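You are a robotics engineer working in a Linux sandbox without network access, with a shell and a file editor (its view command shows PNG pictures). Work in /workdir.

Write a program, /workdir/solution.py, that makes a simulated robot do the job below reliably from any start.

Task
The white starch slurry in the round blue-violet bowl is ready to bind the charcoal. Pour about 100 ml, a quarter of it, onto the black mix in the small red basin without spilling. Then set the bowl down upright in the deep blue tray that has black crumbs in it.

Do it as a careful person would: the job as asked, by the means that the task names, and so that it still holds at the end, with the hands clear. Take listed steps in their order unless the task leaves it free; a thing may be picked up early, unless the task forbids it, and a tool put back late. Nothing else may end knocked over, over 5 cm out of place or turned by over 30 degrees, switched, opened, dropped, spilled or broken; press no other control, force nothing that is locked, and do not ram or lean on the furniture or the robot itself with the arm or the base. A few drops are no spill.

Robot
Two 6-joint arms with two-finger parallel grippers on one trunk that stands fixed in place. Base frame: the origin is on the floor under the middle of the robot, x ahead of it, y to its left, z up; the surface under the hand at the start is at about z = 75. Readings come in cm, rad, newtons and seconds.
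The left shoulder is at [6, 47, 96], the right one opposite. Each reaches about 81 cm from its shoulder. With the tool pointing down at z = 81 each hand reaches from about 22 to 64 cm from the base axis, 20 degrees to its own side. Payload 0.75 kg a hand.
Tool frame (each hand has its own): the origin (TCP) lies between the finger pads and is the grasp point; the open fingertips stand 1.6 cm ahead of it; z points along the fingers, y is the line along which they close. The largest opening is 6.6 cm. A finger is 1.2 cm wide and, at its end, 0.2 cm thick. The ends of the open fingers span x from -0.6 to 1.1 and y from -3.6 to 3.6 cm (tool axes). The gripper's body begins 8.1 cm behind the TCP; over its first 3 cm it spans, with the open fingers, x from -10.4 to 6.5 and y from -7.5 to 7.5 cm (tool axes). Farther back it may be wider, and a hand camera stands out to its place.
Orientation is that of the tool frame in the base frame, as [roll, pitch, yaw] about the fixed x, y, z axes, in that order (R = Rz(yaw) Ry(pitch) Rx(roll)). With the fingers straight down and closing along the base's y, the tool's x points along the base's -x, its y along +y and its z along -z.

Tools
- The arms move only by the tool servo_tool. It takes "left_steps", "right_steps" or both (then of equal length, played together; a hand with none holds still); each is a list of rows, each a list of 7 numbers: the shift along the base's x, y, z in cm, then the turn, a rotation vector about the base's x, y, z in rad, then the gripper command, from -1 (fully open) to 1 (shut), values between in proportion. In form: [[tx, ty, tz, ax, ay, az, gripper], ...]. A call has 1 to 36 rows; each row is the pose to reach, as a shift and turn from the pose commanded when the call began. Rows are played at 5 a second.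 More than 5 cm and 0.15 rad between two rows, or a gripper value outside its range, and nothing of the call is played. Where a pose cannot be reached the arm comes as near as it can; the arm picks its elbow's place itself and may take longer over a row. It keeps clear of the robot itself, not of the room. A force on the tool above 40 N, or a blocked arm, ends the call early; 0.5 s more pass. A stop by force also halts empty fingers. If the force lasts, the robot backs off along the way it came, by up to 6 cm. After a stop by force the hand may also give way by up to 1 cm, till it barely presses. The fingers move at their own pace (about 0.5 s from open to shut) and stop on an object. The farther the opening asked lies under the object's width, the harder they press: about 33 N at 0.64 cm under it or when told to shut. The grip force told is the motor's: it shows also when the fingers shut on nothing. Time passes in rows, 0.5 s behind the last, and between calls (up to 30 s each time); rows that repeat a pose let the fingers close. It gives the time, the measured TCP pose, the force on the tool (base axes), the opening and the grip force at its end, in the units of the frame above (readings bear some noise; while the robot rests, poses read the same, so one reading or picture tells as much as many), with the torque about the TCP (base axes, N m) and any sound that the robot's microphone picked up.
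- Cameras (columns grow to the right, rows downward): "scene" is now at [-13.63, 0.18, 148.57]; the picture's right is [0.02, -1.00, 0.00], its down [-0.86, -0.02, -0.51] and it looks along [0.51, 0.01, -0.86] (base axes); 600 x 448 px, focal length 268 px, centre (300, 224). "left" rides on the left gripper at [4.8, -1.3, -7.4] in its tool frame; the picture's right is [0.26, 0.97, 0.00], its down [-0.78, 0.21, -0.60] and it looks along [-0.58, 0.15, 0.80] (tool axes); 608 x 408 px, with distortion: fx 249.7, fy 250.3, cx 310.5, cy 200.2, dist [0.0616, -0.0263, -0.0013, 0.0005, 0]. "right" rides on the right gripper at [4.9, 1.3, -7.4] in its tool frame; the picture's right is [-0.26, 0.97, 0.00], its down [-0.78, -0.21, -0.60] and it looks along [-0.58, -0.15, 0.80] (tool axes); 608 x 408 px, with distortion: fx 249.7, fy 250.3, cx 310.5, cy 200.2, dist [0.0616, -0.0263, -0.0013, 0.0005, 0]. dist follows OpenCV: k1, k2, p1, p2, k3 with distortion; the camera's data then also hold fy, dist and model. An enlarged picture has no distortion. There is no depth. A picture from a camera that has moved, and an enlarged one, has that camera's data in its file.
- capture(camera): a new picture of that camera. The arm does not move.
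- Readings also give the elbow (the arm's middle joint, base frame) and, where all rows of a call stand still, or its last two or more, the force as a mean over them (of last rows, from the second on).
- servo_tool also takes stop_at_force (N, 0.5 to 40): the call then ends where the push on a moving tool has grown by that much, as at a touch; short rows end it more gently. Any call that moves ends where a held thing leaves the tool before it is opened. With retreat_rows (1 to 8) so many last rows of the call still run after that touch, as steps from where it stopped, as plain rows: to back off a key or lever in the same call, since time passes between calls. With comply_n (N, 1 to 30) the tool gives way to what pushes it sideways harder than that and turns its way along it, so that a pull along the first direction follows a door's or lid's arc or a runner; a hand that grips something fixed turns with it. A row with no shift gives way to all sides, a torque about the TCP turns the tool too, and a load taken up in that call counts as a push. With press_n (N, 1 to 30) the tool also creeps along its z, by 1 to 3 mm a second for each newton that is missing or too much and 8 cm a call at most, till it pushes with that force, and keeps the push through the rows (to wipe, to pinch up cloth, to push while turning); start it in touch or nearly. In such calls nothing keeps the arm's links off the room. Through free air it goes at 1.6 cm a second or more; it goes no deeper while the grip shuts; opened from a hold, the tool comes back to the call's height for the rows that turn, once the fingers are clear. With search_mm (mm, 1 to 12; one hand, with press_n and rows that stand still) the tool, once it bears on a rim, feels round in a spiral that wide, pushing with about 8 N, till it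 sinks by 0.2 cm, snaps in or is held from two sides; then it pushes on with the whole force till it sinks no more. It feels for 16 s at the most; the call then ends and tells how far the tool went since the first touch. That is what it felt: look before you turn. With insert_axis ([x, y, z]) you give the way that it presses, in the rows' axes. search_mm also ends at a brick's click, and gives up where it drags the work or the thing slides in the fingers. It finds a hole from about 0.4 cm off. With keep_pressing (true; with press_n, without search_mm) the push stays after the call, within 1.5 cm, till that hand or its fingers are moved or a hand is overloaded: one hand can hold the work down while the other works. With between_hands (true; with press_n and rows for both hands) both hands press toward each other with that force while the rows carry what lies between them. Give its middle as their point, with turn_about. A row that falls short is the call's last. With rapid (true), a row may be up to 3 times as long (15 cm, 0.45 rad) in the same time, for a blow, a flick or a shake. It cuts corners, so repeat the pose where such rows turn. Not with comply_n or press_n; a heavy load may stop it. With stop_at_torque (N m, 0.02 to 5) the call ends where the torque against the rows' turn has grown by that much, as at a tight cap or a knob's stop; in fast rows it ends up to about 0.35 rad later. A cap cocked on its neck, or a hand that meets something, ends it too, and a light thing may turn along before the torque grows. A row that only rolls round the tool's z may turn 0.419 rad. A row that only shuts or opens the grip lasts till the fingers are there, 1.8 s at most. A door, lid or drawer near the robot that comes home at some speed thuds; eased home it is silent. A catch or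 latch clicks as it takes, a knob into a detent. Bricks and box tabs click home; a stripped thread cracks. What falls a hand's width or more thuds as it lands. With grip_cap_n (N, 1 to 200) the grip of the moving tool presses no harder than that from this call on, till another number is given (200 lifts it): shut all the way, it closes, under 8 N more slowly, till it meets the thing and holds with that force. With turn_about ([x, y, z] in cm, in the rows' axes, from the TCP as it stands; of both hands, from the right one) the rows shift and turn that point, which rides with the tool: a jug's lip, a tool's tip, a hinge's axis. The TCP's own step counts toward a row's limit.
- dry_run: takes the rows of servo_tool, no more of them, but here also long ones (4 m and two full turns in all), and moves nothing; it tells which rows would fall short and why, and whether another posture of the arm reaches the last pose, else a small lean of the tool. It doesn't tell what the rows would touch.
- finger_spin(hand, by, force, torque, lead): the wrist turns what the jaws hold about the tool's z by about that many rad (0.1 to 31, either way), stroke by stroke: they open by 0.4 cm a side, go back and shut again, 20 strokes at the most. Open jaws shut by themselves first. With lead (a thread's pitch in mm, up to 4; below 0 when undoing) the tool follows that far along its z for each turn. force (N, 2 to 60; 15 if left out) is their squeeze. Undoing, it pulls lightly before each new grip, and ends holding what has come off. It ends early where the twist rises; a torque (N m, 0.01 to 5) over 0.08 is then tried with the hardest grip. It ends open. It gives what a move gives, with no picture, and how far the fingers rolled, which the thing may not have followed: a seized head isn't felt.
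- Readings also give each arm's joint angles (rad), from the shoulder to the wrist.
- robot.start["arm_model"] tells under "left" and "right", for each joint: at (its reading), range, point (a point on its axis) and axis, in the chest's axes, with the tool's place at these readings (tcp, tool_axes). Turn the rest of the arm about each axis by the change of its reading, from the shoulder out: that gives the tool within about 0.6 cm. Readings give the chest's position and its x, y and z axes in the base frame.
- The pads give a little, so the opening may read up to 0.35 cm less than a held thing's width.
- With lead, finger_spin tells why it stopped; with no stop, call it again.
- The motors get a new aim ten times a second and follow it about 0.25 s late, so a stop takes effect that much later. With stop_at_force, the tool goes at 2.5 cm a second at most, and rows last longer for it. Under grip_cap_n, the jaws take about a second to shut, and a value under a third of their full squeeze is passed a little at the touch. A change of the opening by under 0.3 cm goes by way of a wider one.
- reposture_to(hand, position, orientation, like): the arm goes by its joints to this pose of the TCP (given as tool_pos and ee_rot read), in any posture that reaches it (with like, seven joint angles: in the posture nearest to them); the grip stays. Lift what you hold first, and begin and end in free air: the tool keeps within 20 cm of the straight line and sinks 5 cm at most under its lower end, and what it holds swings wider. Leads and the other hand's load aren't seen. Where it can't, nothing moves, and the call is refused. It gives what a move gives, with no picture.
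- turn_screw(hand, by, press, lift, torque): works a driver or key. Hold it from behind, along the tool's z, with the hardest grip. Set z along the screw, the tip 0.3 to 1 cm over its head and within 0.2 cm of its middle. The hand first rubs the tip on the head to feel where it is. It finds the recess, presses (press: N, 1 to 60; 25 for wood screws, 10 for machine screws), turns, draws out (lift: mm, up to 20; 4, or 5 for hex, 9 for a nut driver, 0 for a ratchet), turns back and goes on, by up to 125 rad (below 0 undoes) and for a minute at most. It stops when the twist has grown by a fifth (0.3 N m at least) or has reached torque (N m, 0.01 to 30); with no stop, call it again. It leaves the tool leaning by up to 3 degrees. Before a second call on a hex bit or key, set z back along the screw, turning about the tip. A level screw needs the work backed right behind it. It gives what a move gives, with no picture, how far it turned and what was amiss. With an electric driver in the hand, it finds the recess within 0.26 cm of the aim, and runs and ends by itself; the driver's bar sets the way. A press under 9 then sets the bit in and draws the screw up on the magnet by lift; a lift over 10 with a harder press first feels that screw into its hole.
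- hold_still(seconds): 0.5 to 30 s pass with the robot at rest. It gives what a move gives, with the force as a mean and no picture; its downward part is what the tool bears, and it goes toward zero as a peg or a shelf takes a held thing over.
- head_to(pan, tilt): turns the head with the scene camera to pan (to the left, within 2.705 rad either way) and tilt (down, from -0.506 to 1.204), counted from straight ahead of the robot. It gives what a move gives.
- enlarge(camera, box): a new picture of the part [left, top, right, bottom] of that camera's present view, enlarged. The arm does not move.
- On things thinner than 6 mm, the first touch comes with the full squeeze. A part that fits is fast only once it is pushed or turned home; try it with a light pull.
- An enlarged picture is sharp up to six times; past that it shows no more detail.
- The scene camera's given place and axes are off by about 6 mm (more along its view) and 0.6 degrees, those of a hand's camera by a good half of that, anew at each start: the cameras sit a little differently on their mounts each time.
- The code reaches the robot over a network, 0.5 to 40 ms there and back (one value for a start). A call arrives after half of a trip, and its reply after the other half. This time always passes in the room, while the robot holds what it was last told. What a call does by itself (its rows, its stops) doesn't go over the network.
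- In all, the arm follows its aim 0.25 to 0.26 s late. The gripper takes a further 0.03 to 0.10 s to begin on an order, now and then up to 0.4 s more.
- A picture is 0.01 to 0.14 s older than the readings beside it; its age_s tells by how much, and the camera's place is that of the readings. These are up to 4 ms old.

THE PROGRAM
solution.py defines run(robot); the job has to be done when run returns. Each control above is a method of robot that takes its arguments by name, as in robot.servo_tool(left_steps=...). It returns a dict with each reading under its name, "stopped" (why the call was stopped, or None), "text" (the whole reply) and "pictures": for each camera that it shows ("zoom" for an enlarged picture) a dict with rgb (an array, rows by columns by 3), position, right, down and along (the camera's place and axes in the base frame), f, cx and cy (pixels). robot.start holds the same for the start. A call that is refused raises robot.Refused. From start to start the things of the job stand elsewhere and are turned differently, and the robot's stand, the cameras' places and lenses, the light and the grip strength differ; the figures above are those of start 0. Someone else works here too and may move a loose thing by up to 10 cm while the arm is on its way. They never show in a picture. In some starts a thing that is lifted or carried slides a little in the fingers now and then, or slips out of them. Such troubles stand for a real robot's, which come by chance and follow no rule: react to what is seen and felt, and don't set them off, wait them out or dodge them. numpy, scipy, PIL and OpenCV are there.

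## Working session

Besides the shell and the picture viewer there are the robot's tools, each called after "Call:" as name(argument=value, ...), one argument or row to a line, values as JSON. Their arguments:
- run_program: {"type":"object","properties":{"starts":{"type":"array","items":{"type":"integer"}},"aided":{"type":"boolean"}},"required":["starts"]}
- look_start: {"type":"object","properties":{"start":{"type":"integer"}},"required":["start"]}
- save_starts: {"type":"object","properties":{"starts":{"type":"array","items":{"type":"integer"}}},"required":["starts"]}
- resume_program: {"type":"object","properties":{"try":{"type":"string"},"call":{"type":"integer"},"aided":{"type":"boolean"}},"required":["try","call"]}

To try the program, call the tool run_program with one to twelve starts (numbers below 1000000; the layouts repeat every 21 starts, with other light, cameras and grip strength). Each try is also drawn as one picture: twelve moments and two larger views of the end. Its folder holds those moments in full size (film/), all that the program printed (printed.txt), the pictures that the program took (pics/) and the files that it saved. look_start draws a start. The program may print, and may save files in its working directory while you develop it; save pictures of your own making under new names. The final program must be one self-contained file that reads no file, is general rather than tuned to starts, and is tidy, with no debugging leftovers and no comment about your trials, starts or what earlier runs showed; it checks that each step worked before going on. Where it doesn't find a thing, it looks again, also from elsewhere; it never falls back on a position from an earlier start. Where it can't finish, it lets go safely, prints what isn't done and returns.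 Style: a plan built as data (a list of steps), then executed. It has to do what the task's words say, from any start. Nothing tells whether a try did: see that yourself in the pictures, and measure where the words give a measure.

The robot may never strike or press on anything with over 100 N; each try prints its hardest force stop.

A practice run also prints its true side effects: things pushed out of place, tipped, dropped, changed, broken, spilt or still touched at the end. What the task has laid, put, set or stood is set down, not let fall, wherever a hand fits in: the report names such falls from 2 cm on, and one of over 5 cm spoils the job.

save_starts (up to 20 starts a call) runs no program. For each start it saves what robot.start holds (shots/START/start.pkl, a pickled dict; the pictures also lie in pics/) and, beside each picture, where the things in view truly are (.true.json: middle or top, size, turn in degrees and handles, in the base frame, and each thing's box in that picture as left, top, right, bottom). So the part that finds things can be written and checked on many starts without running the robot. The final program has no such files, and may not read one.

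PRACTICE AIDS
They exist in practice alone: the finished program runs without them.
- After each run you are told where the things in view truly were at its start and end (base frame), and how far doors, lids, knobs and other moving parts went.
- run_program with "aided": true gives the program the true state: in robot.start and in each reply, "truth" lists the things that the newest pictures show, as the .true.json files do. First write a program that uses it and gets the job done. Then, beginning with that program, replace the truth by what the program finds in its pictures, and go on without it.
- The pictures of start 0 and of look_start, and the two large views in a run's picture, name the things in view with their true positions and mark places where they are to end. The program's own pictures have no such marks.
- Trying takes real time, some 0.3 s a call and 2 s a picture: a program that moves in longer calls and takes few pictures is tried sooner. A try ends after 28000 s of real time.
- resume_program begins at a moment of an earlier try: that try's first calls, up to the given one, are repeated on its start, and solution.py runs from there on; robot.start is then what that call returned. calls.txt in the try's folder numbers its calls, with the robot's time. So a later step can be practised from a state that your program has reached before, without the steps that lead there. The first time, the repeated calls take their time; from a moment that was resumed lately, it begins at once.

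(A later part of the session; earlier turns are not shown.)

Call:
run_program(
  starts=[1,2,4,5,7,8,10,13],
  aided=true,
)

```text
start 1: the program ran to its end; ended at 229 s after 291 calls; force stops 0; side effects: bowl tipped; spilled 305 ml or g; something was spilt; picture: runs/028_start1/film.png
truly, at the start (base frame, cm): purple mixing bowl middle [44.6, 10.3, 80.1], turned 70.0 degrees; red basin middle [53.5, 39.6, 79.1], turned 111.0 degrees; blue tray top [47.8, -30.5, 75.4], turned 174.0 degrees; deep blue tray middle [47.8, -30.5, 78.0], turned 174.0 degrees; steel pipe mould middle [54.0, -31.7, 81.2], turned -84.0 degrees
truly, at the end (base frame, cm): purple mixing bowl middle [39.1, -9.1, 83.9], turned 133.0 degrees; red basin middle [53.5, 39.6, 79.1], turned 111.0 degrees; blue tray top [47.8, -30.8, 75.4], turned 174.0 degrees; low brown carton middle [43.3, 77.5, 79.7], turned 90.0 degrees
DROP at 3.5
Could not set the bowl in the tray: the fingers do not hold the rim.
Could not look over the table: not found: bowl.
Could not look over the table: not found: bowl.
Could not look over the table: not found: bowl.
Could not look over the table: not found: bowl.
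Could not look over the table: not found: bowl.
Could not look over the table: not found: bowl.
Not done: the bowl does not stand in the tray.

start 2: the program ran to its end; ended at 227 s after 317 calls; force stops 0; side effects: spilled 31 ml or g; something was spilt; picture: runs/028_start2/film.png
truly, at the start (base frame, cm): purple mixing bowl middle [41.4, 5.5, 80.1], turned -168.0 degrees; red basin middle [50.5, 37.4, 79.1], turned 162.0 degrees; blue tray top [44.9, -37.9, 75.4], turned 38.0 degrees; steel pipe mould middle [39.7, -41.5, 81.2], turned 141.0 degrees; deep blue tray middle [44.9, -37.9, 78.0], turned 38.0 degrees
truly, at the end (base frame, cm): purple mixing bowl middle [45.3, -11.5, 82.8], turned -117.0 degrees; red basin middle [50.5, 37.4, 79.1], turned 162.0 degrees; blue tray top [45.6, -39.2, 75.4], turned 36.0 degrees; steel pipe mould middle [40.1, -42.3, 81.2], turned 139.0 degrees; low brown carton middle [43.3, 67.5, 79.7], turned 90.0 degrees
DROP at 2.7
Could not set the bowl in the tray: the fingers do not hold the rim.
Could not look over the table: not found: bowl.
Could not look over the table: not found: bowl.
Could not look over the table: not found: bowl.
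Could not look over the table: not found: bowl.
Could not look over the table: not found: bowl.
Could not look over the table: not found: bowl.
Not done: the bowl does not stand in the tray.

start 4: the program ran to its end; ended at 239 s after 321 calls; force stops 0; side effects: spilled 12 ml or g; something was spilt; picture: runs/028_start4/film.png
truly, at the start (base frame, cm): purple mixing bowl middle [47.0, 2.0, 80.1], turned 90.0 degrees; red basin middle [49.7, 37.8, 79.1], turned -53.0 degrees; blue tray top [41.9, -35.7, 75.4], turned 79.0 degrees; deep blue tray middle [41.9, -35.7, 78.0], turned 79.0 degrees; steel pipe mould middle [40.3, -41.8, 81.2], turned -178.0 degrees
truly, at the end (base frame, cm): purple mixing bowl middle [44.8, -14.7, 83.0], turned 113.0 degrees; red basin middle [49.7, 37.8, 79.1], turned -53.0 degrees; blue tray top [41.3, -40.2, 75.4], turned 81.0 degrees; steel pipe mould middle [39.8, -45.7, 81.2], turned -178.0 degrees; low brown carton middle [43.3, 67.5, 79.7], turned 90.0 degrees; deep blue tray middle [41.3, -40.2, 78.0], turned 81.0 degrees
DROP at 3.6
Could not set the bowl in the tray: the fingers do not hold the rim.
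Could not look over the table: not found: bowl.
Could not look over the table: not found: bowl.
Could not look over the table: not found: bowl.
Could not look over the table: not found: bowl.
Could not look over the table: not found: bowl.
Could not look over the table: not found: bowl.
Not done: the bowl does not stand in the tray.

start 5: the program ran to its end; ended at 227 s after 316 calls; force stops 0; side effects: spilled 50 ml or g; something was spilt; picture: runs/028_start5/film.png
truly, at the start (base frame, cm): purple mixing bowl middle [43.6, 6.4, 80.1], turned 92.0 degrees; red basin middle [53.0, 29.6, 79.1], turned -6.0 degrees; blue tray top [43.1, -32.0, 75.4], turned -161.0 degrees; steel pipe mould middle [49.2, -30.4, 81.2], turned -59.0 degrees; deep blue tray middle [43.1, -32.0, 78.0], turned -161.0 degrees
truly, at the end (base frame, cm): purple mixing bowl middle [35.6, -12.3, 82.9], turned 55.0 degrees; red basin middle [53.0, 29.6, 79.1], turned -6.0 degrees; blue tray top [43.4, -32.6, 75.4], turned -160.0 degrees; low brown carton middle [43.3, 72.5, 79.7], turned 90.0 degrees
DROP at 1.4
Could not set the bowl in the tray: the fingers do not hold the rim.
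Could not look over the table: not found: bowl.
Could not look over the table: not found: bowl.
Could not look over the table: not found: bowl.
Could not look over the table: not found: bowl.
Could not look over the table: not found: bowl.
Could not look over the table: not found: bowl.
Not done: the bowl does not stand in the tray.

start 7: the program ran to its end; ended at 235 s after 315 calls; force stops 0; side effects: bowl tipped; spilled 302 ml or g; something was spilt; picture: runs/028_start7/film.png
truly, at the start (base frame, cm): purple mixing bowl middle [38.8, 6.4, 80.1], turned -2.0 degrees; red basin middle [49.4, 35.4, 79.1], turned -10.0 degrees; blue tray top [46.0, -38.5, 75.4], turned -131.0 degrees; steel pipe mould middle [50.4, -34.0, 81.2], turned -28.0 degrees; deep blue tray middle [46.0, -38.5, 78.0], turned -131.0 degrees
truly, at the end (base frame, cm): purple mixing bowl middle [31.9, -16.9, 83.9], turned 37.0 degrees; red basin middle [49.4, 35.4, 79.1], turned -10.0 degrees; blue tray top [46.3, -38.8, 75.4], turned -131.0 degrees; low brown carton middle [43.3, 67.5, 79.7], turned 90.0 degrees
DROP at 5.2
Could not set the bowl in the tray: the fingers do not hold the rim.
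Could not look over the table: not found: bowl.
Could not look over the table: not found: bowl.
Could not look over the table: not found: bowl.
Could not look over the table: not found: bowl.
Could not look over the table: not found: bowl.
Could not look over the table: not found: bowl.
Not done: the bowl does not stand in the tray.

start 8: the program ran to its end; ended at 228 s after 316 calls; force stops 0; side effects: spilled 37 ml or g; bowl was dropped, not set down; something was spilt; picture: runs/028_start8/film.png
truly, at the start (base frame, cm): purple mixing bowl middle [49.7, 2.5, 80.1], turned 97.0 degrees; red basin middle [58.4, 28.0, 79.1], turned 92.0 degrees; blue tray top [51.7, -32.5, 75.4], turned -97.0 degrees; steel pipe mould middle [53.0, -26.3, 81.2], turned 5.0 degrees
truly, at the end (base frame, cm): purple mixing bowl middle [42.1, -8.5, 83.0], turned 60.0 degrees; red basin middle [58.4, 28.0, 79.1], turned 92.0 degrees; blue tray top [52.2, -34.9, 75.4], turned -94.0 degrees; low brown carton middle [48.3, 67.5, 79.7], turned 90.0 degrees
DROP at 2.0
Could not set the bowl in the tray: the fingers do not hold the rim.
Could not look over the table: not found: bowl.
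Could not look over the table: not found: bowl.
Could not look over the table: not found: bowl.
Could not look over the table: not found: bowl.
Could not look over the table: not found: bowl.
Could not look over the table: not found: bowl.
Not done: the bowl does not stand in the tray.

start 10: the program ran to its end; ended at 235 s after 293 calls; force stops 0; side effects: bowl tipped; picture: runs/028_start10/film.png
truly, at the start (base frame, cm): purple mixing bowl middle [45.4, 0.5, 80.1], turned 166.0 degrees; red basin middle [48.0, 33.7, 79.1], turned 86.0 degrees; blue tray top [38.9, -41.7, 75.4], turned 69.0 degrees; deep blue tray middle [38.9, -41.7, 78.0], turned 69.0 degrees; steel pipe mould middle [36.3, -47.4, 81.2], turned 172.0 degrees
truly, at the end (base frame, cm): purple mixing bowl middle [42.1, -31.8, 84.3], turned 163.0 degrees; red basin middle [48.0, 33.7, 79.1], turned 86.0 degrees; blue tray top [38.9, -41.7, 75.4], turned 69.0 degrees; steel pipe mould middle [36.2, -47.5, 81.2], turned 172.0 degrees; low brown carton middle [43.3, 67.5, 79.7], turned 90.0 degrees; deep blue tray middle [38.9, -41.7, 78.0], turned 69.0 degrees
DROP at -4.0
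Could not set the bowl in the tray: the fingers do not hold the rim.
Could not look over the table: not found: bowl.
Could not look over the table: not found: bowl.
Could not look over the table: not found: bowl.
Could not look over the table: not found: bowl.
Could not look over the table: not found: bowl.
Could not look over the table: not found: bowl.
Not done: the bowl does not stand in the tray.

start 13: the program ran to its end; ended at 330 s after 261 calls; force stops 0; side effects: spilled 5 ml or g; something was spilt; picture: runs/028_start13/film.png
truly, at the start (base frame, cm): purple mixing bowl middle [40.8, -4.9, 80.1], turned 168.0 degrees; red basin middle [48.2, 26.4, 79.1], turned 61.0 degrees; blue tray top [45.3, -42.2, 75.4], turned -93.0 degrees; steel pipe mould middle [46.1, -35.9, 81.2], turned 10.0 degrees; deep blue tray middle [45.3, -42.2, 78.0], turned -93.0 degrees
truly, at the end (base frame, cm): purple mixing bowl middle [42.8, -54.3, 80.5], turned -157.0 degrees; red basin middle [48.2, 26.4, 79.1], turned 61.0 degrees; blue tray top [46.1, -46.4, 75.4], turned -89.0 degrees; low brown carton middle [43.3, 62.5, 79.7], turned 90.0 degrees; deep blue tray middle [46.1, -46.4, 78.0], turned -89.0 degrees
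Could not carry the bowl to the basin: the bowl has slid in the fingers.
DROP at 5.7
Could not set the bowl in the tray: the bowl has slid in the fingers.
Done: about 98 ml poured, and the bowl stands in the tray.
```

```bash
cd /workdir && cat final.py && python3 final.py && wc -l solution.py && sed -n 1,400p solution.py
```

```text
"""Build the clean solution.py from src/."""
import re, ast
parts = [open(f"src/{n}.py").read().strip("\n") for n in ("a_head", "b_vision", "c_robot", "d_job", "e_plan")]
text = "\n\n\n".join(parts) + "\n"
text = "".join(l for l in text.splitlines(True) if not re.match(r"\s*(note\(|note_cost)", l))
assert "note" not in text
ast.parse(text)
open("solution.py", "w").write(text)
print(len(text.splitlines()), "lines; longest", max(map(len, text.splitlines())))
1141 lines; longest 126
1141 solution.py
"""Pour a quarter of the slurry onto the charcoal mix, then stand the bowl in the deep blue tray.

The left hand pinches the bowl's rim, tips it over the basin and puts it back on the table,
where the fall of the level tells how much went out. The right hand then takes it to the tray.
All poses come from fitting the things' known outlines to pictures. Lengths are in cm.
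"""
from collections import namedtuple

import cv2
import numpy as np
from scipy.ndimage import gaussian_filter1d
from scipy.optimize import least_squares
from scipy.spatial.transform import Rotation

TABLE = 75.0
UP = np.array([0.0, 0.0, 1.0])

# The bowl. Its frame lies in the middle of the rolled rim, z up, y toward the gripping hand.
RIM_RADIUS, RIM_TUBE, RIM_HEIGHT = 10.62, 0.52, 9.78
FOOT_RADIUS = 7.6
WALL_DEPTH = [-0.5, 0.0, 1.2, 3.0, 5.0, 7.0, 8.0, 8.6, 9.0, 9.15]
WALL_RADIUS = [10.6, 10.1, 9.65, 9.1, 8.5, 8.0, 7.72, 7.45, 7.1, 6.7]

BASIN_RADIUS, BASIN_TUBE, BASIN_HEIGHT, MIX_HEIGHT = 8.45, 0.42, 7.8, 3.0
TRAY_HALF, TRAY_CORNER, TRAY_TUBE = np.array([18.3, 14.15]), 2.6, 0.4
TRAY_FLOOR_HALF, TRAY_FLOOR, TRAY_HEIGHT = np.array([16.4, 12.2]), 0.4, 5.5
PIPE_RADIUS, PIPE_TOP = 2.05, 12.0


# ---------------------------------------------------------------- geometry

def unit(v):
    v = np.asarray(v, float)
    return v / np.maximum(np.linalg.norm(v, axis=-1, keepdims=True), 1e-9)


def turn(axis, degrees):
    return Rotation.from_euler(axis, degrees, degrees=True).as_matrix()


def frame(position=(0, 0, 0), rotation=np.eye(3)):
    pose = np.eye(4)
    pose[:3, :3], pose[:3, 3] = rotation, position
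    return pose


def place(pose, points):
    return np.asarray(points) @ pose[:3, :3].T + pose[:3, 3]


def difference(a, b):
    """Shift and rotation vector that lead from pose a to pose b."""
    return b[:3, 3] - a[:3, 3], Rotation.from_matrix(b[:3, :3] @ a[:3, :3].T).as_rotvec()


def blend(a, b, share):
    shift, spin = difference(a, b)
    return frame(a[:3, 3] + share * shift, Rotation.from_rotvec(share * spin).as_matrix() @ a[:3, :3])


def facing(centre, axis, toward):
    """Frame at centre with z along axis and y as near to toward as can be."""
    x = unit(np.cross(toward, axis))
    return frame(centre, np.column_stack([x, np.cross(axis, x), axis]))


def heading(degrees):
    return np.array([np.cos(np.radians(degrees)), np.sin(np.radians(degrees)), 0.0])


def tilt_of(pose):
    return float(np.degrees(np.arccos(np.clip(pose[2, 2], -1, 1))))


def box_distance(points, half, corner):
    """Signed distance of points from a rounded rectangle about the origin."""
    d = np.abs(points[..., :2]) - half + corner
    return np.linalg.norm(np.maximum(d, 0), axis=-1) + np.minimum(d.max(axis=-1), 0) - corner


def slurry_volume(tilt, level):
    """Millilitres in the bowl at this tilt (degrees), up to a level counted from the rim's middle."""
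    depth = np.linspace(WALL_DEPTH[0], WALL_DEPTH[-1], 400)
    radius = np.interp(depth, WALL_DEPTH, WALL_RADIUS)
    tilt = np.radians(max(tilt, 0.5))
    chord = np.clip((level + depth * np.cos(tilt)) / np.sin(tilt) / radius, -1, 1)
    area = radius ** 2 * (np.arccos(-chord) + chord * np.sqrt(1 - chord ** 2))
    return float(np.sum(area[1:] + area[:-1]) / 2 * (depth[1] - depth[0]))


# ---------------------------------------------------------------- pictures

Outline = namedtuple("Outline", "points along tube")
Sighting = namedtuple("Sighting", "pose seen")
AROUND = np.array([heading(a) for a in range(0, 360, 3)])


def circle(radius, tube):
    return Outline(radius * AROUND, np.cross(UP, AROUND), tube)


def rounded_rectangle(half, corner, tube):
    points, outward = [], []
    for quarter in range(4):
        out, along = heading(90 * quarter), heading(90 * quarter + 90)
        reach, length = half[quarter % 2], half[1 - quarter % 2] - corner
        for s in np.arange(-length, length, 0.9):
            points.append(reach * out + s * along)
            outward.append(out)
        for a in (15, 45, 75):
            outward.append(heading(90 * quarter + a))
            points.append((reach - corner) * out + length * along + corner * outward[-1])
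    return Outline(np.array(points), np.cross(UP, outward), tube)


BOWL_RIM = circle(RIM_RADIUS, RIM_TUBE)
BASIN_RIM = circle(BASIN_RADIUS, BASIN_TUBE)
TRAY_RIM = rounded_rectangle(TRAY_HALF, TRAY_CORNER, TRAY_TUBE)


class View:
    """A picture, its camera, and maps of the colours that tell the things apart."""

    def __init__(self, picture, mount=np.eye(4)):
        axes = Rotation.from_matrix([picture["right"], picture["down"], picture["along"]]).as_matrix()
        self.camera = frame(picture["position"], axes.T) @ mount
        self.eye, self.axes = self.camera[:3, 3], self.camera[:3, :3].T
        self.focal = np.array([picture["f"], picture.get("fy", picture["f"])])
        self.centre = np.array([picture["cx"], picture["cy"]])
        self.distortion = picture.get("dist", np.zeros(5))
        r, g, b = cv2.split(np.asarray(picture["rgb"], np.float32))
        self.size = np.array(r.shape[::-1])
        blue = b - np.maximum(r, g)
        self.violet = np.maximum(blue - 2.5 * np.maximum(g - r - 0.06 * b, 0), 0)
        self.azure = np.maximum(np.minimum(b - 2 * r, 3 * (g - r)), 0)
        self.grey = np.minimum(np.minimum(r, g), b)
        self.pale = 255 * np.clip(1 - blue / (b + 20), 0, 1)
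        self.red = 255 * np.clip((r - 1.25 * g) / (0.3 * r + 3), 0, 1) * (r > 1.3 * b)
        self.neutral = (255 - self.red) * (blue < 0.3 * b + 5)
        self.dim = -60 * np.log(0.25 * r + 0.75 * g + 8)
        self.crimson = 60 * np.log((r + 8) / (g + 8))

    def project(self, points):
        d = (np.asarray(points) - self.eye) @ self.axes.T
        x, y = np.moveaxis(d[..., :2] / np.maximum(d[..., 2:], 0.5), -1, 0)
        k1, k2, p1, p2, k3 = self.distortion
        r2 = np.minimum(x * x + y * y, 2.5)
        k = 1 + r2 * (k1 + r2 * (k2 + r2 * k3))
        return np.stack([x * k + 2 * p1 * x * y + p2 * (r2 + 2 * x * x),
                         y * k + 2 * p2 * x * y + p1 * (r2 + 2 * y * y)], -1) * self.focal + self.centre

    def sample(self, image, points):
        """Values of a map at a 2-D array of points; NaN outside the picture."""
        uv = (self.project(points) - 0.5).astype(np.float32)
        return cv2.remap(image, uv[..., 0], uv[..., 1], cv2.INTER_LINEAR,
                         borderMode=cv2.BORDER_CONSTANT, borderValue=np.nan)

    def pixel(self, point):
        """Size of a pixel at this point."""
        return np.linalg.norm(point - self.eye) / self.focal[0]

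    def silhouette(self, outline, pose):
        """Outer edge of a tubular rim as seen from here, and the directions across that edge."""
        points = place(pose, outline.points)
        across = unit(np.cross(points - self.eye, outline.along @ pose[:3, :3].T))
        across *= np.sign(np.sum(across * (points - pose[:3, 3])))
        return points + outline.tube * across, across

    def edges(self, image, points, across, reach, least):
        """Offsets across the outline to where the map falls most steeply, and which are clear."""
        blur = max(0.08, 0.8 * self.pixel(points.mean(axis=0)), reach / 8)
        step = blur / 2
        offsets = np.arange(-reach - 2 * step, reach + 2.5 * step, step)
        profile = self.sample(image, points[:, None] + offsets[:, None] * across[:, None])
        fall = np.nan_to_num(-5 * gaussian_filter1d(profile, 2, axis=1, order=1, mode="nearest"))
        best = np.argmax((fall * (1 - 0.4 * (offsets / reach) ** 2))[:, 1:-1], axis=1) + 1
        before, peak, after = (fall[np.arange(len(points)), best + k] for k in (-1, 0, 1))
        fine = np.clip(0.5 * (before - after) / np.minimum(before - 2 * peak + after, -1e-6), -1, 1)
        return offsets[best] + step * fine, (peak > least) & (peak >= before) & (peak >= after)

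    def contrast(self, image, points, across, width, cap):
        """How well the map falls across each of several outlines, from 0 to 1."""
        fall = self.sample(image, points - width * across) - self.sample(image, points + width * across)
        return np.clip(np.nan_to_num(fall) / cap, -0.3, 1).mean(axis=-1)

    def plan(self, image, xs, ys, height):
        """The map as it lies on a level plane."""
        grid = np.stack(np.broadcast_arrays(xs[:, None], ys[None, :], height), -1)
        return np.nan_to_num(self.sample(image, grid))


def fit_outline(view, image, outline, pose, free, reaches=(1.2, 0.6, 0.3), least=20):
    """Move an outline onto the edges of a map. free: which of x, y, z and the three turns may change."""
    free, seen = list(free), 0.0
    for reach in reaches:
        reach = max(reach, 2.5 * view.pixel(pose[:3, 3]))
        points, across = view.silhouette(outline, pose)
        offsets, clear = view.edges(image, points, across, reach, least)
        if clear.sum() < 15:
            return Sighting(pose, 0.0)
        arms = (points - pose[:3, 3]) @ pose[:3, :3]
        slopes = np.hstack([across, np.cross(arms, across @ pose[:3, :3]) / 10])[clear][:, free]
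        fit = least_squares(lambda x: np.r_[slopes @ x - offsets[clear], 0.02 * x], np.zeros(len(free)),
                            loss="cauchy", f_scale=0.15 * reach)
        change = np.zeros(6)
        change[free] = fit.x
        pose = frame(pose[:3, 3] + change[:3], pose[:3, :3] @ Rotation.from_rotvec(change[3:] / 10).as_matrix())
        seen = np.sum(np.abs(fit.fun[:-len(free)]) < 0.3 * reach) / len(points)
    return Sighting(pose, seen)


def slide_onto(view, image, outline, pose, span, cap, level=False):
    """Slide an outline, level or else across the line of sight, to where it matches best."""
    points, across = view.silhouette(outline, pose)
    plane = facing(pose[:3, 3], UP if level else unit(pose[:3, 3] - view.eye), view.axes[0])
    steps = np.arange(-span, span + 0.01, 0.3)
    shifts = (steps[:, None, None] * plane[:3, 0] + steps[None, :, None] * plane[:3, 1]).reshape(-1, 3)
    score = view.contrast(image, points[::2] + shifts[:, None], across[::2], 0.3, cap)
    return frame(shifts[np.argmax(score)]) @ pose


def track_bowl(view, guess, span=3.0):
    """Fit the bowl's place and tilt near a guess."""
    guess = slide_onto(view, view.violet, BOWL_RIM, guess, span, 80)
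    return fit_outline(view, view.violet, BOWL_RIM, guess, range(5), (1.6, 1.0, 0.6, 0.3, 0.3))


def search_bowl(view, guess):
    """Fit the bowl near a guess; if that is not clear, also as if it had drooped or swung."""
    best = Sighting(guess, 0.0)
    for droop, swing in [(0, 0)] + [(x, y) for x in (0, 8, -8, 16, 26, 36) for y in (0, 8, -8)]:
        sighting = track_bowl(view, guess @ frame([0, 0, -0.2 * droop], turn("xy", [droop, swing])), 5.0)
        if sighting.seen > best.seen and np.linalg.norm(sighting.pose[:3, 3] - guess[:3, 3]) < 5 + 0.3 * abs(droop):
            best = sighting
        if best.seen > 0.6:
            break
    return best


def measure_slurry(view, bowl):
    """Millilitres in the standing bowl, from the slurry's edge on the far wall; None if it is unclear."""
    def shore(depth):
        return place(bowl, np.interp(depth, WALL_DEPTH, WALL_RADIUS) * AROUND - depth * UP)

    across = view.silhouette(BOWL_RIM, frame(-7.5 * UP) @ bowl)[1]
    inward = np.linalg.inv(bowl)
    local, eye = place(inward, shore(7.5)), place(inward, view.eye)
    exits = local + (eye - local) * (local[:, 2] / (local[:, 2] - eye[2]))[:, None]
    shown = np.linalg.norm(exits, axis=1) < RIM_RADIUS - 1.6
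    depths = np.arange(5.0, 9.0, 0.1)
    depth = depths[np.argmax(view.contrast(view.pale, np.array([shore(d)[shown] for d in depths]), across[shown], 0.15, 120))]
    for _ in range(3):
        offsets, clear = view.edges(view.pale, shore(depth), across, 0.35, 30)
        rate = np.sum((shore(depth - 0.1) - shore(depth)) * across, axis=1) / 0.1
        use = shown & clear & (rate > 0.4)
        if use.sum() < 15:
            return None
        depth -= np.median(offsets[use] / rate[use])
    return slurry_volume(0, -depth)


CELL = 0.5
TABLE_XS, TABLE_YS = np.arange(5, 95, CELL), np.arange(-85, 75, CELL)


def band_mean(plan, half, corner, low, high, yaw=0.0, cell=CELL):
    """Mean of a plan over a band from low to high outside a rounded rectangle, at every place."""
    n = int((np.hypot(*half) + high) / cell) + 1
    steps = cell * np.arange(-n, n + 1)
    grid = np.stack(np.meshgrid(steps, steps, indexing="ij"), -1) @ turn("z", yaw)[:2, :2]
    distance = box_distance(grid, half, corner)
    kernel = ((distance >= low) & (distance <= high)).astype(np.float32)
    return cv2.filter2D(plan.astype(np.float32), -1, kernel / kernel.sum(), borderType=cv2.BORDER_CONSTANT)


def ring_mean(plan, inner, outer, cell=CELL):
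    return band_mean(plan, np.array([inner, inner]), inner, 0, outer - inner, cell=cell)


def peak(score, xs, ys, height, yaw=0.0):
    i, j = np.unravel_index(np.argmax(score), score.shape)
    return Sighting(frame([xs[i], ys[j], height], turn("z", yaw)), float(score[i, j]))


def spot_bowl(view):
    """A violet ring with white inside it, anywhere on the table."""
    height = TABLE + RIM_HEIGHT
    violet = np.minimum(view.plan(view.violet, TABLE_XS, TABLE_YS, height) / 90, 1)
    white = ring_mean(view.plan(view.grey, TABLE_XS, TABLE_YS, TABLE + 2.5) > 100, 0.1, 7)
    ring = ring_mean(violet, 9.8, 11.0) - ring_mean(violet, 11.9, 13.0)
    return peak(ring * np.minimum(0.5 + white, 1), TABLE_XS, TABLE_YS, height)


def spot_basins(view):
    """Black or grey patches of the mix's size with red all round them and a dark rim, the likeliest first."""
    neutral, red = (view.plan(image, TABLE_XS, TABLE_YS, TABLE + MIX_HEIGHT) / 255 for image in (view.neutral, view.red))
    score = ring_mean(neutral, 0.1, 4.5) * ring_mean(red, 7.0, 9.0) ** 2
    while score.max() > 0.3:
        mix = peak(score, TABLE_XS, TABLE_YS, TABLE + BASIN_HEIGHT).pose
        yield slide_onto(view, view.dim, BASIN_RIM, mix, 3.0, 15, level=True)
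        score *= np.hypot(TABLE_XS[:, None] - mix[0, 3], TABLE_YS - mix[1, 3]) > 10


def spot_tray(view):
    """A large azure rectangle at any turn."""
    height = TABLE + TRAY_HEIGHT
    azure = np.minimum(view.plan(view.azure, TABLE_XS, TABLE_YS, height) / 70, 1)
    return max((peak(band_mean(azure, TRAY_HALF, TRAY_CORNER, -1.5, 0, yaw)
                     - band_mean(azure, TRAY_HALF, TRAY_CORNER, 1, 2.5, yaw), TABLE_XS, TABLE_YS, height, yaw)
                for yaw in range(0, 180, 5)), key=lambda sighting: sighting.seen)


def track_basin(view, guess):
    """Fit the basin's rim, which is darker or, in other light, more purely red than the table."""
    maps = (view.dim, view.crimson)
    guesses = [guess] + [slide_onto(view, image, BASIN_RIM, guess, 3.0, 15, level=True) for image in maps]
    return max((fit_outline(view, image, BASIN_RIM, pose, (0, 1), (0.5, 0.3), 6) for image in maps for pose in guesses),
               key=lambda sighting: sighting.seen)


def track_tray(view, guess):
    return fit_outline(view, view.azure, TRAY_RIM, guess, (0, 1, 2, 5), (2.0, 1.2, 0.6, 0.4))


def spot_pipe(view, tray):
    """The thin bright ring of the pipe's upper end, standing somewhere in the tray."""
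    cell, height = 0.1, tray[2, 3] - TRAY_HEIGHT + PIPE_TOP
    xs, ys = (tray[k, 3] + np.arange(-21, 21, cell) for k in (0, 1))
    grey = view.plan(view.grey, xs, ys, height)
    ridge = np.minimum(cv2.morphologyEx(grey, cv2.MORPH_TOPHAT, np.ones((7, 7))) / 35, 1)
    beside = np.maximum(ring_mean(ridge, 1.2, 1.55, cell), ring_mean(ridge, 2.4, 2.75, cell))
    score = ring_mean(ridge, 1.87, 2.07, cell) - beside
    grid = np.stack(np.broadcast_arrays(xs[:, None], ys[None, :], height), -1)
    inside = box_distance(place(np.linalg.inv(tray), grid), TRAY_FLOOR_HALF, 1.0) < 0
    return peak(score * inside, xs, ys, height)


# ---------------------------------------------------------------- the robot

class Trouble(Exception):
    """A step did not work out; the hands are to be freed and the plan made anew."""


JOINTS = [0, 1, 3, 4, 5, 6]
JOINT_PLAY = np.array([4, 17, 8, 4, 5, 4]) * 1e-3   # how far friction holds each joint behind its command
JOINT_SAG = 5.7 / np.repeat([16000, 5000], 3)       # the bowl's weight over each joint's stiffness, rad per cm of lever
MOST_BURDEN = 18.0                                  # N m that the shoulder can still raise
WIDEST = 6.6
FINGERS_DOWN = np.diag([-1.0, 1.0, -1.0])


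class Arm:
    """Kinematics of one arm, and joint paths turned into servo rows that lead the joints' friction."""

    def __init__(self, start, side):
        model, chest = start["arm_model"][side], np.array(start["chest position"])
        self.side, self.sign = side, 1 if side == "left" else -1
        self.home = np.array(model["at"])[JOINTS]
        self.limits = np.array(model["range"])[JOINTS]
        self.pivots = np.array(model["point"])[JOINTS] + chest
        self.axes = unit(np.array(model["axis"])[JOINTS])
        self.tool = frame(model["tcp"] + chest, Rotation.from_matrix(np.transpose(model["tool_axes"])).as_matrix())
        self.shoulder = self.pivots[1]
        self.command, self.lead = self.home.copy(), np.zeros(6)
        self.opening = WIDEST
        self.load = None            # where the bowl's weight hangs in the tool frame, while the arm bears it
        self.offset = np.zeros(3)   # where the arm reads its tool, less where the scene camera has it
        self.read(start)

    def read(self, reply):
        self.angles = np.array(reply[self.side + "_joint angles"])[JOINTS]
        self.width, self.squeeze = reply[self.side + "_gripper_width"], reply[self.side + "_finger_force"]
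        self.push = reply[self.side + "_contact_force"][2]
        self.pose = self.forward(self.angles)[0]

    def homeward(self, pose):
        """The level direction from a pose to the shoulder."""
        return unit((self.shoulder - pose[:3, 3]) * [1, 1, 0])

    def forward(self, angles):
        """Tool pose and Jacobian at these joint angles."""
        chain, axes, pivots = np.eye(4), np.empty((6, 3)), np.empty((6, 3))
        turns = Rotation.from_rotvec(self.axes * (angles - self.home)[:, None]).as_matrix()
        for k, rotation in enumerate(turns):
            axes[k], pivots[k] = chain[:3, :3] @ self.axes[k], place(chain, self.pivots[k])
            chain = chain @ frame(self.pivots[k] - rotation @ self.pivots[k], rotation)
        pose = chain @ self.tool
        return pose, np.vstack([np.cross(axes, pose[:3, 3] - pivots).T, axes.T])

    def solve(self, pose, angles):
        """Joint angles for a pose, found from a nearby posture; None if it is out of reach."""
        weights = np.repeat([1.0, 20.0], 3)
        low, high = self.limits.T
        for _ in range(30):
            reached, jacobian = self.forward(angles)
            error = np.concatenate(difference(reached, pose)) * weights
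            if np.linalg.norm(error) < 0.02:
                return angles
            jacobian = jacobian * weights[:, None]
            step = np.linalg.solve(jacobian.T @ jacobian + 0.1 * np.eye(6), jacobian.T @ error)
```

```bash
cd /workdir && sed -n 400,780p solution.py
```

```text
            step = np.linalg.solve(jacobian.T @ jacobian + 0.1 * np.eye(6), jacobian.T @ error)
            angles = np.clip(angles + step * min(1, 0.4 / np.abs(step).max()), low + 0.05, high - 0.05)
        return None

    def posture(self, pose):
        """Joint angles for a pose with the elbow up and the wrist bent down; None if there are none."""
        way = pose[:3, 3] - 20 * pose[:3, 2] - self.shoulder
        seed = np.array([-self.sign * np.arctan2(way[1], way[0]), 0.2, 1.5, 0.0, 1.2, 0.0])
        reached, jacobian = self.forward(seed)
        seed[5] = difference(reached, pose)[1] @ jacobian[3:, 5]
        angles = self.solve(pose, seed)
        return angles if angles is not None and angles[4] > 0.2 else None

    def trace(self, poses, angles):
        """Joint angles along a run of poses; None if any is out of reach."""
        path = []
        for pose in poses:
            angles = self.solve(pose, angles)
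            if angles is None or angles[4] < 0.12:
                return None
            path.append(angles)
        return path

    def burden(self, angles, bowl):
        """Torque on the shoulder, in N m, from the arm's own weight and from the bowl at this pose."""
        pose, jacobian = self.forward(angles)
        wrist = (pose[:3, 3] - 20 * pose[:3, 2] - self.shoulder) * [1, 1, 0]
        levers = jacobian[2, 2] - jacobian[2, 1], np.linalg.norm(wrist), (bowl[:3, 3] - self.shoulder) @ unit(wrist)
        return np.dot([0.147, 0.2, 0.069], levers)

    def slack(self, angles):
        """The least and the most that the command can be ahead of resting joints."""
        if self.load is None:
            return -JOINT_PLAY, JOINT_PLAY
        pose, jacobian = self.forward(angles)
        sag = JOINT_SAG * (np.r_[UP, np.cross(pose[:3, :3] @ self.load, UP)] @ jacobian)
        return sag - 1.3 * JOINT_PLAY, sag + 1.3 * JOINT_PLAY

    def commands(self, path):
        """Joint commands that take the joints along a path from where they stand."""
        lead, commands = self.lead, []
        for before, angles in zip([self.angles] + list(path), path):
            lead = np.clip(lead + 5 * (angles - before), *self.slack(angles))
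            commands.append(self.command + angles - self.angles + lead - self.lead)
        return commands + commands[-1:] * 2

    def rows(self, commands):
        origin = self.forward(self.command)[0]
        return [[*map(float, np.concatenate(difference(origin, self.forward(command)[0]))), 1 - 2 * self.opening / WIDEST]
                for command in commands]

    def moved(self, command, reply):
        """Keep track of the command and of how far it is ahead of the joints."""
        before = self.angles
        self.read(reply)
        if reply["stopped"]:
            self.command, self.lead = self.angles.copy(), np.zeros(6)
        else:
            self.lead = np.clip(self.lead + command - self.command - (self.angles - before), *self.slack(self.angles))
            self.command = command


def ease(count):
    return (1 - np.cos(np.linspace(0, np.pi, max(int(np.ceil(count)), 3) + 1)[1:])) / 2


def line(a, b, speed):
    """Poses, one for each row, from a to b at a mean speed in cm/s, starting and ending gently."""
    shift, spin = difference(a, b)
    length = max(np.linalg.norm(shift), 30 * np.linalg.norm(spin))
    return [blend(a, b, share) for share in ease(5 * length / speed + 2)]


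class Body:
    """Both arms and the cameras."""

    def __init__(self, robot):
        self.robot = robot
        self.arms = {side: Arm(robot.start, side) for side in ("left", "right")}
        self.scene = None           # the newest scene picture
        self.mount = np.eye(4)      # how the scene camera sits off its given place

    def play(self, paths):
        """Run joint paths of equal length, given per arm."""
        commands = {arm: arm.commands(path) for arm, path in paths.items()}
        count = len(next(iter(commands.values())))
        for first in range(0, count, 36):
            parts = {arm: run[first:first + 36] for arm, run in commands.items()}
            reply = self.robot.servo_tool(**{arm.side + "_steps": arm.rows(part) for arm, part in parts.items()})
            for arm, part in parts.items():
                arm.moved(part[-1], reply)
            if reply["stopped"]:
                raise Trouble(f"the arm was stopped: {reply['stopped']}")

    def follow(self, arm, poses):
        path = arm.trace(poses, arm.angles)
        if path is None:
            raise Trouble(f"the way is out of the {arm.side} arm's reach")
        self.play({arm: path})

    def move(self, arm, pose, speed):
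        self.follow(arm, line(arm.pose, pose, speed))

    def swing(self, goals):
        """Take empty hands through free air to these joint angles."""
        count = max(np.abs((goal - arm.angles) * [1.3, 1.3, 1, 0.7, 0.7, 0.6]).max() for arm, goal in goals.items()) / 0.055
        self.play({arm: [arm.angles + share * (goal - arm.angles) for share in ease(count)]
                   for arm, goal in goals.items()})

    def set_fingers(self, arm, *openings):
        """Open or shut the fingers by way of these openings, with the arm still."""
        rows = []
        for arm.opening in openings:
            rows += arm.rows([arm.command] * 3)
        arm.moved(arm.command, self.robot.servo_tool(**{arm.side + "_steps": rows}))

    def wait(self, seconds):
        reply = self.robot.hold_still(seconds=seconds)
        for arm in self.arms.values():
            arm.read(reply)

    def overview(self):
        self.scene = self.robot.capture(camera="scene")["pictures"]["scene"]
        return View(self.scene, self.mount)

    def close_up(self, point, radius):
        """An enlarged scene picture of the ball of this radius about a point."""
        whole = View(self.scene, self.mount)
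        half = radius * whole.focal[0] / ((point - whole.eye) @ whole.axes[2]) * whole.size / whole.size[1]
        half = np.minimum(half, whole.size / 2)
        middle = np.clip(whole.project(point), half, whole.size - half)
        reply = self.robot.enlarge(camera="scene", box=[*map(float, middle - half), *map(float, middle + half)])
        return View(reply["pictures"]["zoom"], self.mount)

    def hand_view(self, arm):
        return View(self.robot.capture(camera=arm.side)["pictures"][arm.side])


# ---------------------------------------------------------------- the job

FULL_ML, DOSE_ML, SHORT_ML = 400.0, 100.0, 14.0
HANDS = {"left": FINGERS_DOWN, "right": FINGERS_DOWN @ turn("z", 180)}
# Tool poses in the bowl's frame: deep on the wall with the fingers along it, and where the hand looks from.
GRIPS = {side: frame([0, 8.6, -5.0], turn("x", -20) @ hand) for side, hand in HANDS.items()}
LOOKOUTS = {side: frame([0, 13.0, 5.5], turn("x", -25) @ hand) for side, hand in HANDS.items()}
AJAR, RELEASE = 4.6, 3.2                          # finger openings on the way to the rim and off it
HOLDING_WIDTH, RIM_WIDTH = (0.15, 1.6), 0.7       # fingers farther apart than this hold just the rolled rim
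CARRY_HEIGHT, POUR_HEIGHT = 11.5, 10.5            # of the bowl's foot above the table: it clears the basin
EASY_REACH = 60.0                                 # a bowl this near to a shoulder can be lifted
POUR_HEAD, POUR_SECONDS = 0.05, 8.0               # the slurry stands this high over the lip when it stops running
HEAD_POSES = [(0.0, 0.9), (0.3, 0.8), (-0.3, 0.8), (0.0, 1.15)]

Pour = namedtuple("Pour", "aim way")


def back(pose, distance):
    """A tool pose drawn back along the fingers."""
    return pose @ frame([0, 0, -distance])


def raised(pose, height):
    return frame(height * UP) @ pose


def apart(a, b):
    """Level distance between points."""
    return np.linalg.norm((np.asarray(a) - b)[..., :2], axis=-1)


def upright(centre, way, height=0.0):
    """The bowl standing level with its foot this far above the table, gripped on the side `way`."""
    return facing([centre[0], centre[1], TABLE + RIM_HEIGHT + height], UP, way)


def foot_height(bowl):
    """How far the bowl's lowest point is above the table."""
    tilt = np.radians(tilt_of(bowl))
    return bowl[2, 3] - RIM_HEIGHT * np.cos(tilt) - FOOT_RADIUS * np.sin(tilt) - TABLE


def tipped(basin, pour, tilt):
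    """The bowl tilted over the basin; from upright over its middle, the lip draws back to the aim."""
    rotation = facing(basin[:3, 3], UP, pour.way)[:3, :3] @ turn("x", tilt)
    lip, foot = np.array([0, -RIM_RADIUS - RIM_TUBE, 0]), np.array([0, -FOOT_RADIUS, -RIM_HEIGHT])
    centre = basin[:3, 3] + pour.aim + pour.way * (1.5 - 0.25 * max(30 - tilt, 0)) - rotation @ lip
    centre[2] = TABLE + np.interp(tilt, [0, 35], [CARRY_HEIGHT, POUR_HEIGHT]) - (rotation @ foot)[2]
    return frame(centre, rotation)


def brimming_tilt(volume):
    """The tilt at which the bowl keeps just this much."""
    tilts = np.arange(70.0, 30.0, -0.5)
    kept = [slurry_volume(t, RIM_TUBE + POUR_HEAD - RIM_RADIUS * np.sin(np.radians(t))) for t in tilts]
    return float(np.interp(volume, kept, tilts))


def hand_points(opening):
    """Points on the fingers' backs and the gripper's body, in the tool frame."""
    fingers = [[x, side * (opening / 2 + thick), z] for side in (1, -1) for x in (-1, 1)
               for thick, z in ((0.3, 1.6), (1.2, 0), (2.1, -1.5), (3, -3), (3.7, -4.5), (3.7, -6.5))]
    body = [[x, y, -8.1] for x in np.linspace(-10.4, 6.5, 8) for y in np.linspace(-7.5, 7.5, 7)]
    return np.array(fingers + body)


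def rim_gap(points, outline, pose):
    rim = place(pose, outline.points)
    return np.linalg.norm(points[:, None] - rim[None], axis=-1).min() - outline.tube


class Job:
    """What is known of the table, and the steps that work on it."""

    def __init__(self, robot):
        self.body = Body(robot)
        self.bowl = self.basin = self.tray = self.pipe = None
        self.rest = None                    # where the bowl last stood
        self.basin_home = None              # where the basin belongs, if the bowl may have knocked it away
        self.arm = None                     # the arm that is at the bowl
        self.grip = None                    # its tool's pose in the bowl's frame, while it holds the bowl
        self.pinch = None                   # the fingers' width and force on the bowl's wall
        self.pour = None                    # how the bowl is tipped over the basin
        self.level = self.full = None       # the slurry's level now and before any was poured, in ml
        self.poured = self.spilt = 0.0
        self.pours, self.pulls, self.steepest, self.unread = 0, 0, 0.0, False

    # ---- looking

    def survey(self):
        """With the hands out of the way, find all things and read the slurry's level."""
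        self.park()
        for pan, tilt in HEAD_POSES:
            self.body.robot.head_to(pan=pan, tilt=tilt)
            missing = [name for name, find in (("bowl", self.find_bowl), ("basin", self.find_basin),
                                               ("tray", self.find_tray)) if not find()]
            if not missing and (self.in_tray() or self.take_stock()):
                if self.basin_home is not None and apart(self.basin[:3, 3], self.basin_home) < 3.5:
                    self.basin_home = None
                return
        raise Trouble("not found: " + ", ".join(missing or ["the slurry's level"]))

    def find_bowl(self):
        """Find the bowl standing upright. At the first sight, its rim also trues up the scene camera."""
        guess = spot_bowl(self.body.overview())
        if guess.seen < 0.3:
            return False
        view = self.body.close_up(guess.pose[:3, 3] - UP, 11.5)
        bowl, seen = track_bowl(view, guess.pose)
        if seen < 0.7 or tilt_of(bowl) > 12:
            return False
        self.level = measure_slurry(view, bowl)
        if self.bowl is None:
            true = upright(bowl[:3, 3], bowl[:3, 1])
            self.body.mount, bowl = np.linalg.inv(view.camera) @ true @ np.linalg.inv(bowl) @ view.camera, true
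        self.bowl, self.rest = bowl, bowl[:3, 3]
        return True

    def take_stock(self):
        """Book what is newly missing from the bowl: as poured after a pour, else as spilt."""
        if self.level is None:
            return False
        self.full = self.full or (self.level + FULL_ML) / 2
        missing = self.full - self.level - self.poured - self.spilt
        if self.unread:
            self.poured += missing
        elif missing > 2 * SHORT_ML:
            self.spilt += missing
        self.unread = False
        return True

    def find_basin(self):
        return any(self.check_basin(guess) for guess in spot_basins(self.body.overview())
                   if self.basin is None or apart(guess[:3, 3], self.basin[:3, 3]) < 25)

    def check_basin(self, guess):
        basin, seen = track_basin(self.body.close_up(guess[:3, 3], 12), guess)
        if seen > 0.3:
            self.basin = basin
        return seen > 0.3

    def find_tray(self):
        guess = spot_tray(self.body.overview())
        return guess.seen > 0.35 and self.check_tray(guess.pose)

    def check_tray(self, guess):
        """Fit the tray near a guess. The pipe, where it is hidden, keeps its place in the tray."""
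        view = self.body.close_up(guess[:3, 3], 21)
        tray, seen = track_tray(view, guess)
        if seen < 0.35:
            return False
        if self.tray is not None and tray[:3, 0] @ self.tray[:3, 0] < 0:
            tray = tray @ frame(rotation=turn("z", 180))
        pipe = spot_pipe(view, tray)
        if pipe.seen > 0.35:
            self.pipe = pipe.pose[:3, 3]
        elif self.pipe is not None:
            self.pipe = place(tray @ np.linalg.inv(self.tray), self.pipe)
        self.tray = tray
        return True

    def check_bowl_stayed(self):
        bowl, seen = track_bowl(self.body.close_up(self.rest, 14), self.bowl)
        if seen < 0.45 or apart(bowl[:3, 3], self.rest) > 0.7:
            raise Trouble("the bowl is no longer where it stood")

    def holding(self):
        return self.grip is not None and HOLDING_WIDTH[0] < self.arm.width < HOLDING_WIDTH[1]

    def held_bowl(self):
        """Where the bowl is by the arm's readings."""
        if not self.holding():
            raise Trouble("the fingers do not hold the rim")
        return self.arm.pose @ np.linalg.inv(self.grip)

    def see_held_bowl(self):
        """Measure where the bowl is, and with that how it lies in the hand."""
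        guess = self.held_bowl()
        bowl, seen = search_bowl(self.body.close_up(guess[:3, 3], 14), guess)
        if seen < 0.45:
            self.bowl = guess
            raise Trouble("the bowl is not to be seen in the hand")
        self.bowl = facing(bowl[:3, 3], bowl[:3, 2], guess[:3, 1])
        self.grip = np.linalg.inv(self.bowl) @ self.arm.pose

    def check_hold(self):
        """See and feel that the bowl has not shifted in the fingers since the last look."""
        before, (width, squeeze) = self.grip, self.pinch
        self.see_held_bowl()
        shift, spin = difference(before, self.grip)
        if shift[2] > 1.4 or np.degrees(np.linalg.norm(spin)) > 7 or self.arm.width > width + 0.15:
            self.pinch = self.arm.width, squeeze
            raise Trouble("the bowl has slid in the fingers")
        if self.arm.squeeze < 0.5 * squeeze:
            raise Trouble("the grip has gone slack")

    def in_tray(self):
        middle = place(np.linalg.inv(self.tray), self.bowl[:3, 3])
        return box_distance(middle, TRAY_FLOOR_HALF, 2.0) < 1.5 - FOOT_RADIUS and tilt_of(self.bowl) < 4

    # ---- choosing

    def hand_room(self, tool, opening):
        """Least gap between the hand and the other things, at the rim and on the way there."""
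        points = np.vstack([place(back(tool, d), hand_points(opening)) for d in (0, 2, 4)])
        gaps = [rim_gap(points, BASIN_RIM, self.basin), rim_gap(points, TRAY_RIM, self.tray)]
        if self.pipe is not None:
            gaps.append(np.hypot(np.maximum(apart(points, self.pipe) - PIPE_RADIUS, 0),
                                 np.maximum(points[:, 2] - self.pipe[2], 0)).min())
        return min(gaps)

    def stance_cost(self, arm, bowl, opening):
        """How awkward it is to hold the bowl at this place; inf if it can't be done."""
        tool = bowl @ GRIPS[arm.side]
        room = self.hand_room(tool, opening)
        angles = arm.posture(tool) if room > 0.8 else None
        path = None if angles is None else arm.trace([tool, back(tool, 10), raised(tool, 15)], angles)
        if path is None:
            return np.inf
        elbow, wrist = np.min(path, axis=0)[[2, 4]]
        to_camera = unit((self.body.scene["position"] - bowl[:3, 3]) * [1, 1, 0])
        return (2 * max(3 - room, 0) + 25 * max(1.1 - elbow, 0) ** 2 + 6 * max(0.55 - wrist, 0) + 0.5 * abs(angles[3])
                + max(abs(angles[5]) - 1.2, 0) + 3 * max(bowl[:3, 1] @ to_camera, 0) ** 2
                + np.clip(arm.burden(angles, bowl) - MOST_BURDEN + 1.5, 0, 2) ** 2)

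    def ways(self, arm, centre, opening, floor=0.0):
        """The sides that the bowl can be held by at this place, the best first."""
        ways = [heading(a) for a in range(0, 360, 10)]
        costs = np.array([self.stance_cost(arm, upright(centre, way, floor), opening) for way in ways])
        return [ways[k] for k in np.argsort(costs) if costs[k] < np.inf]

    def pour_cost(self, pour):
        """How awkward it is to pour this way; tipping across the scene camera's view is best, if the arm allows."""
        bowls = [tipped(self.basin, pour, tilt) for tilt in (0, 15, 30, 48)]
        first = self.arm.posture(bowls[0] @ self.grip)
        path = None if first is None else self.arm.trace([bowl @ self.grip for bowl in bowls], first)
        if path is None:
            return np.inf
        elbow, wrist = np.min(path, axis=0)[[2, 4]]
        burden = max(map(self.arm.burden, path, bowls))
        to_camera = unit((self.body.scene["position"] - self.basin[:3, 3]) * [1, 1, 0])
        return (2 * max(pour.way @ to_camera + 0.4, 0) ** 2 + 0.1 * pour.aim @ pour.aim + 40 * max(1.15 - elbow, 0) ** 2
                + 6 * max(0.5 - wrist, 0) + max(burden - MOST_BURDEN + 1.5, 0) ** 2)
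```

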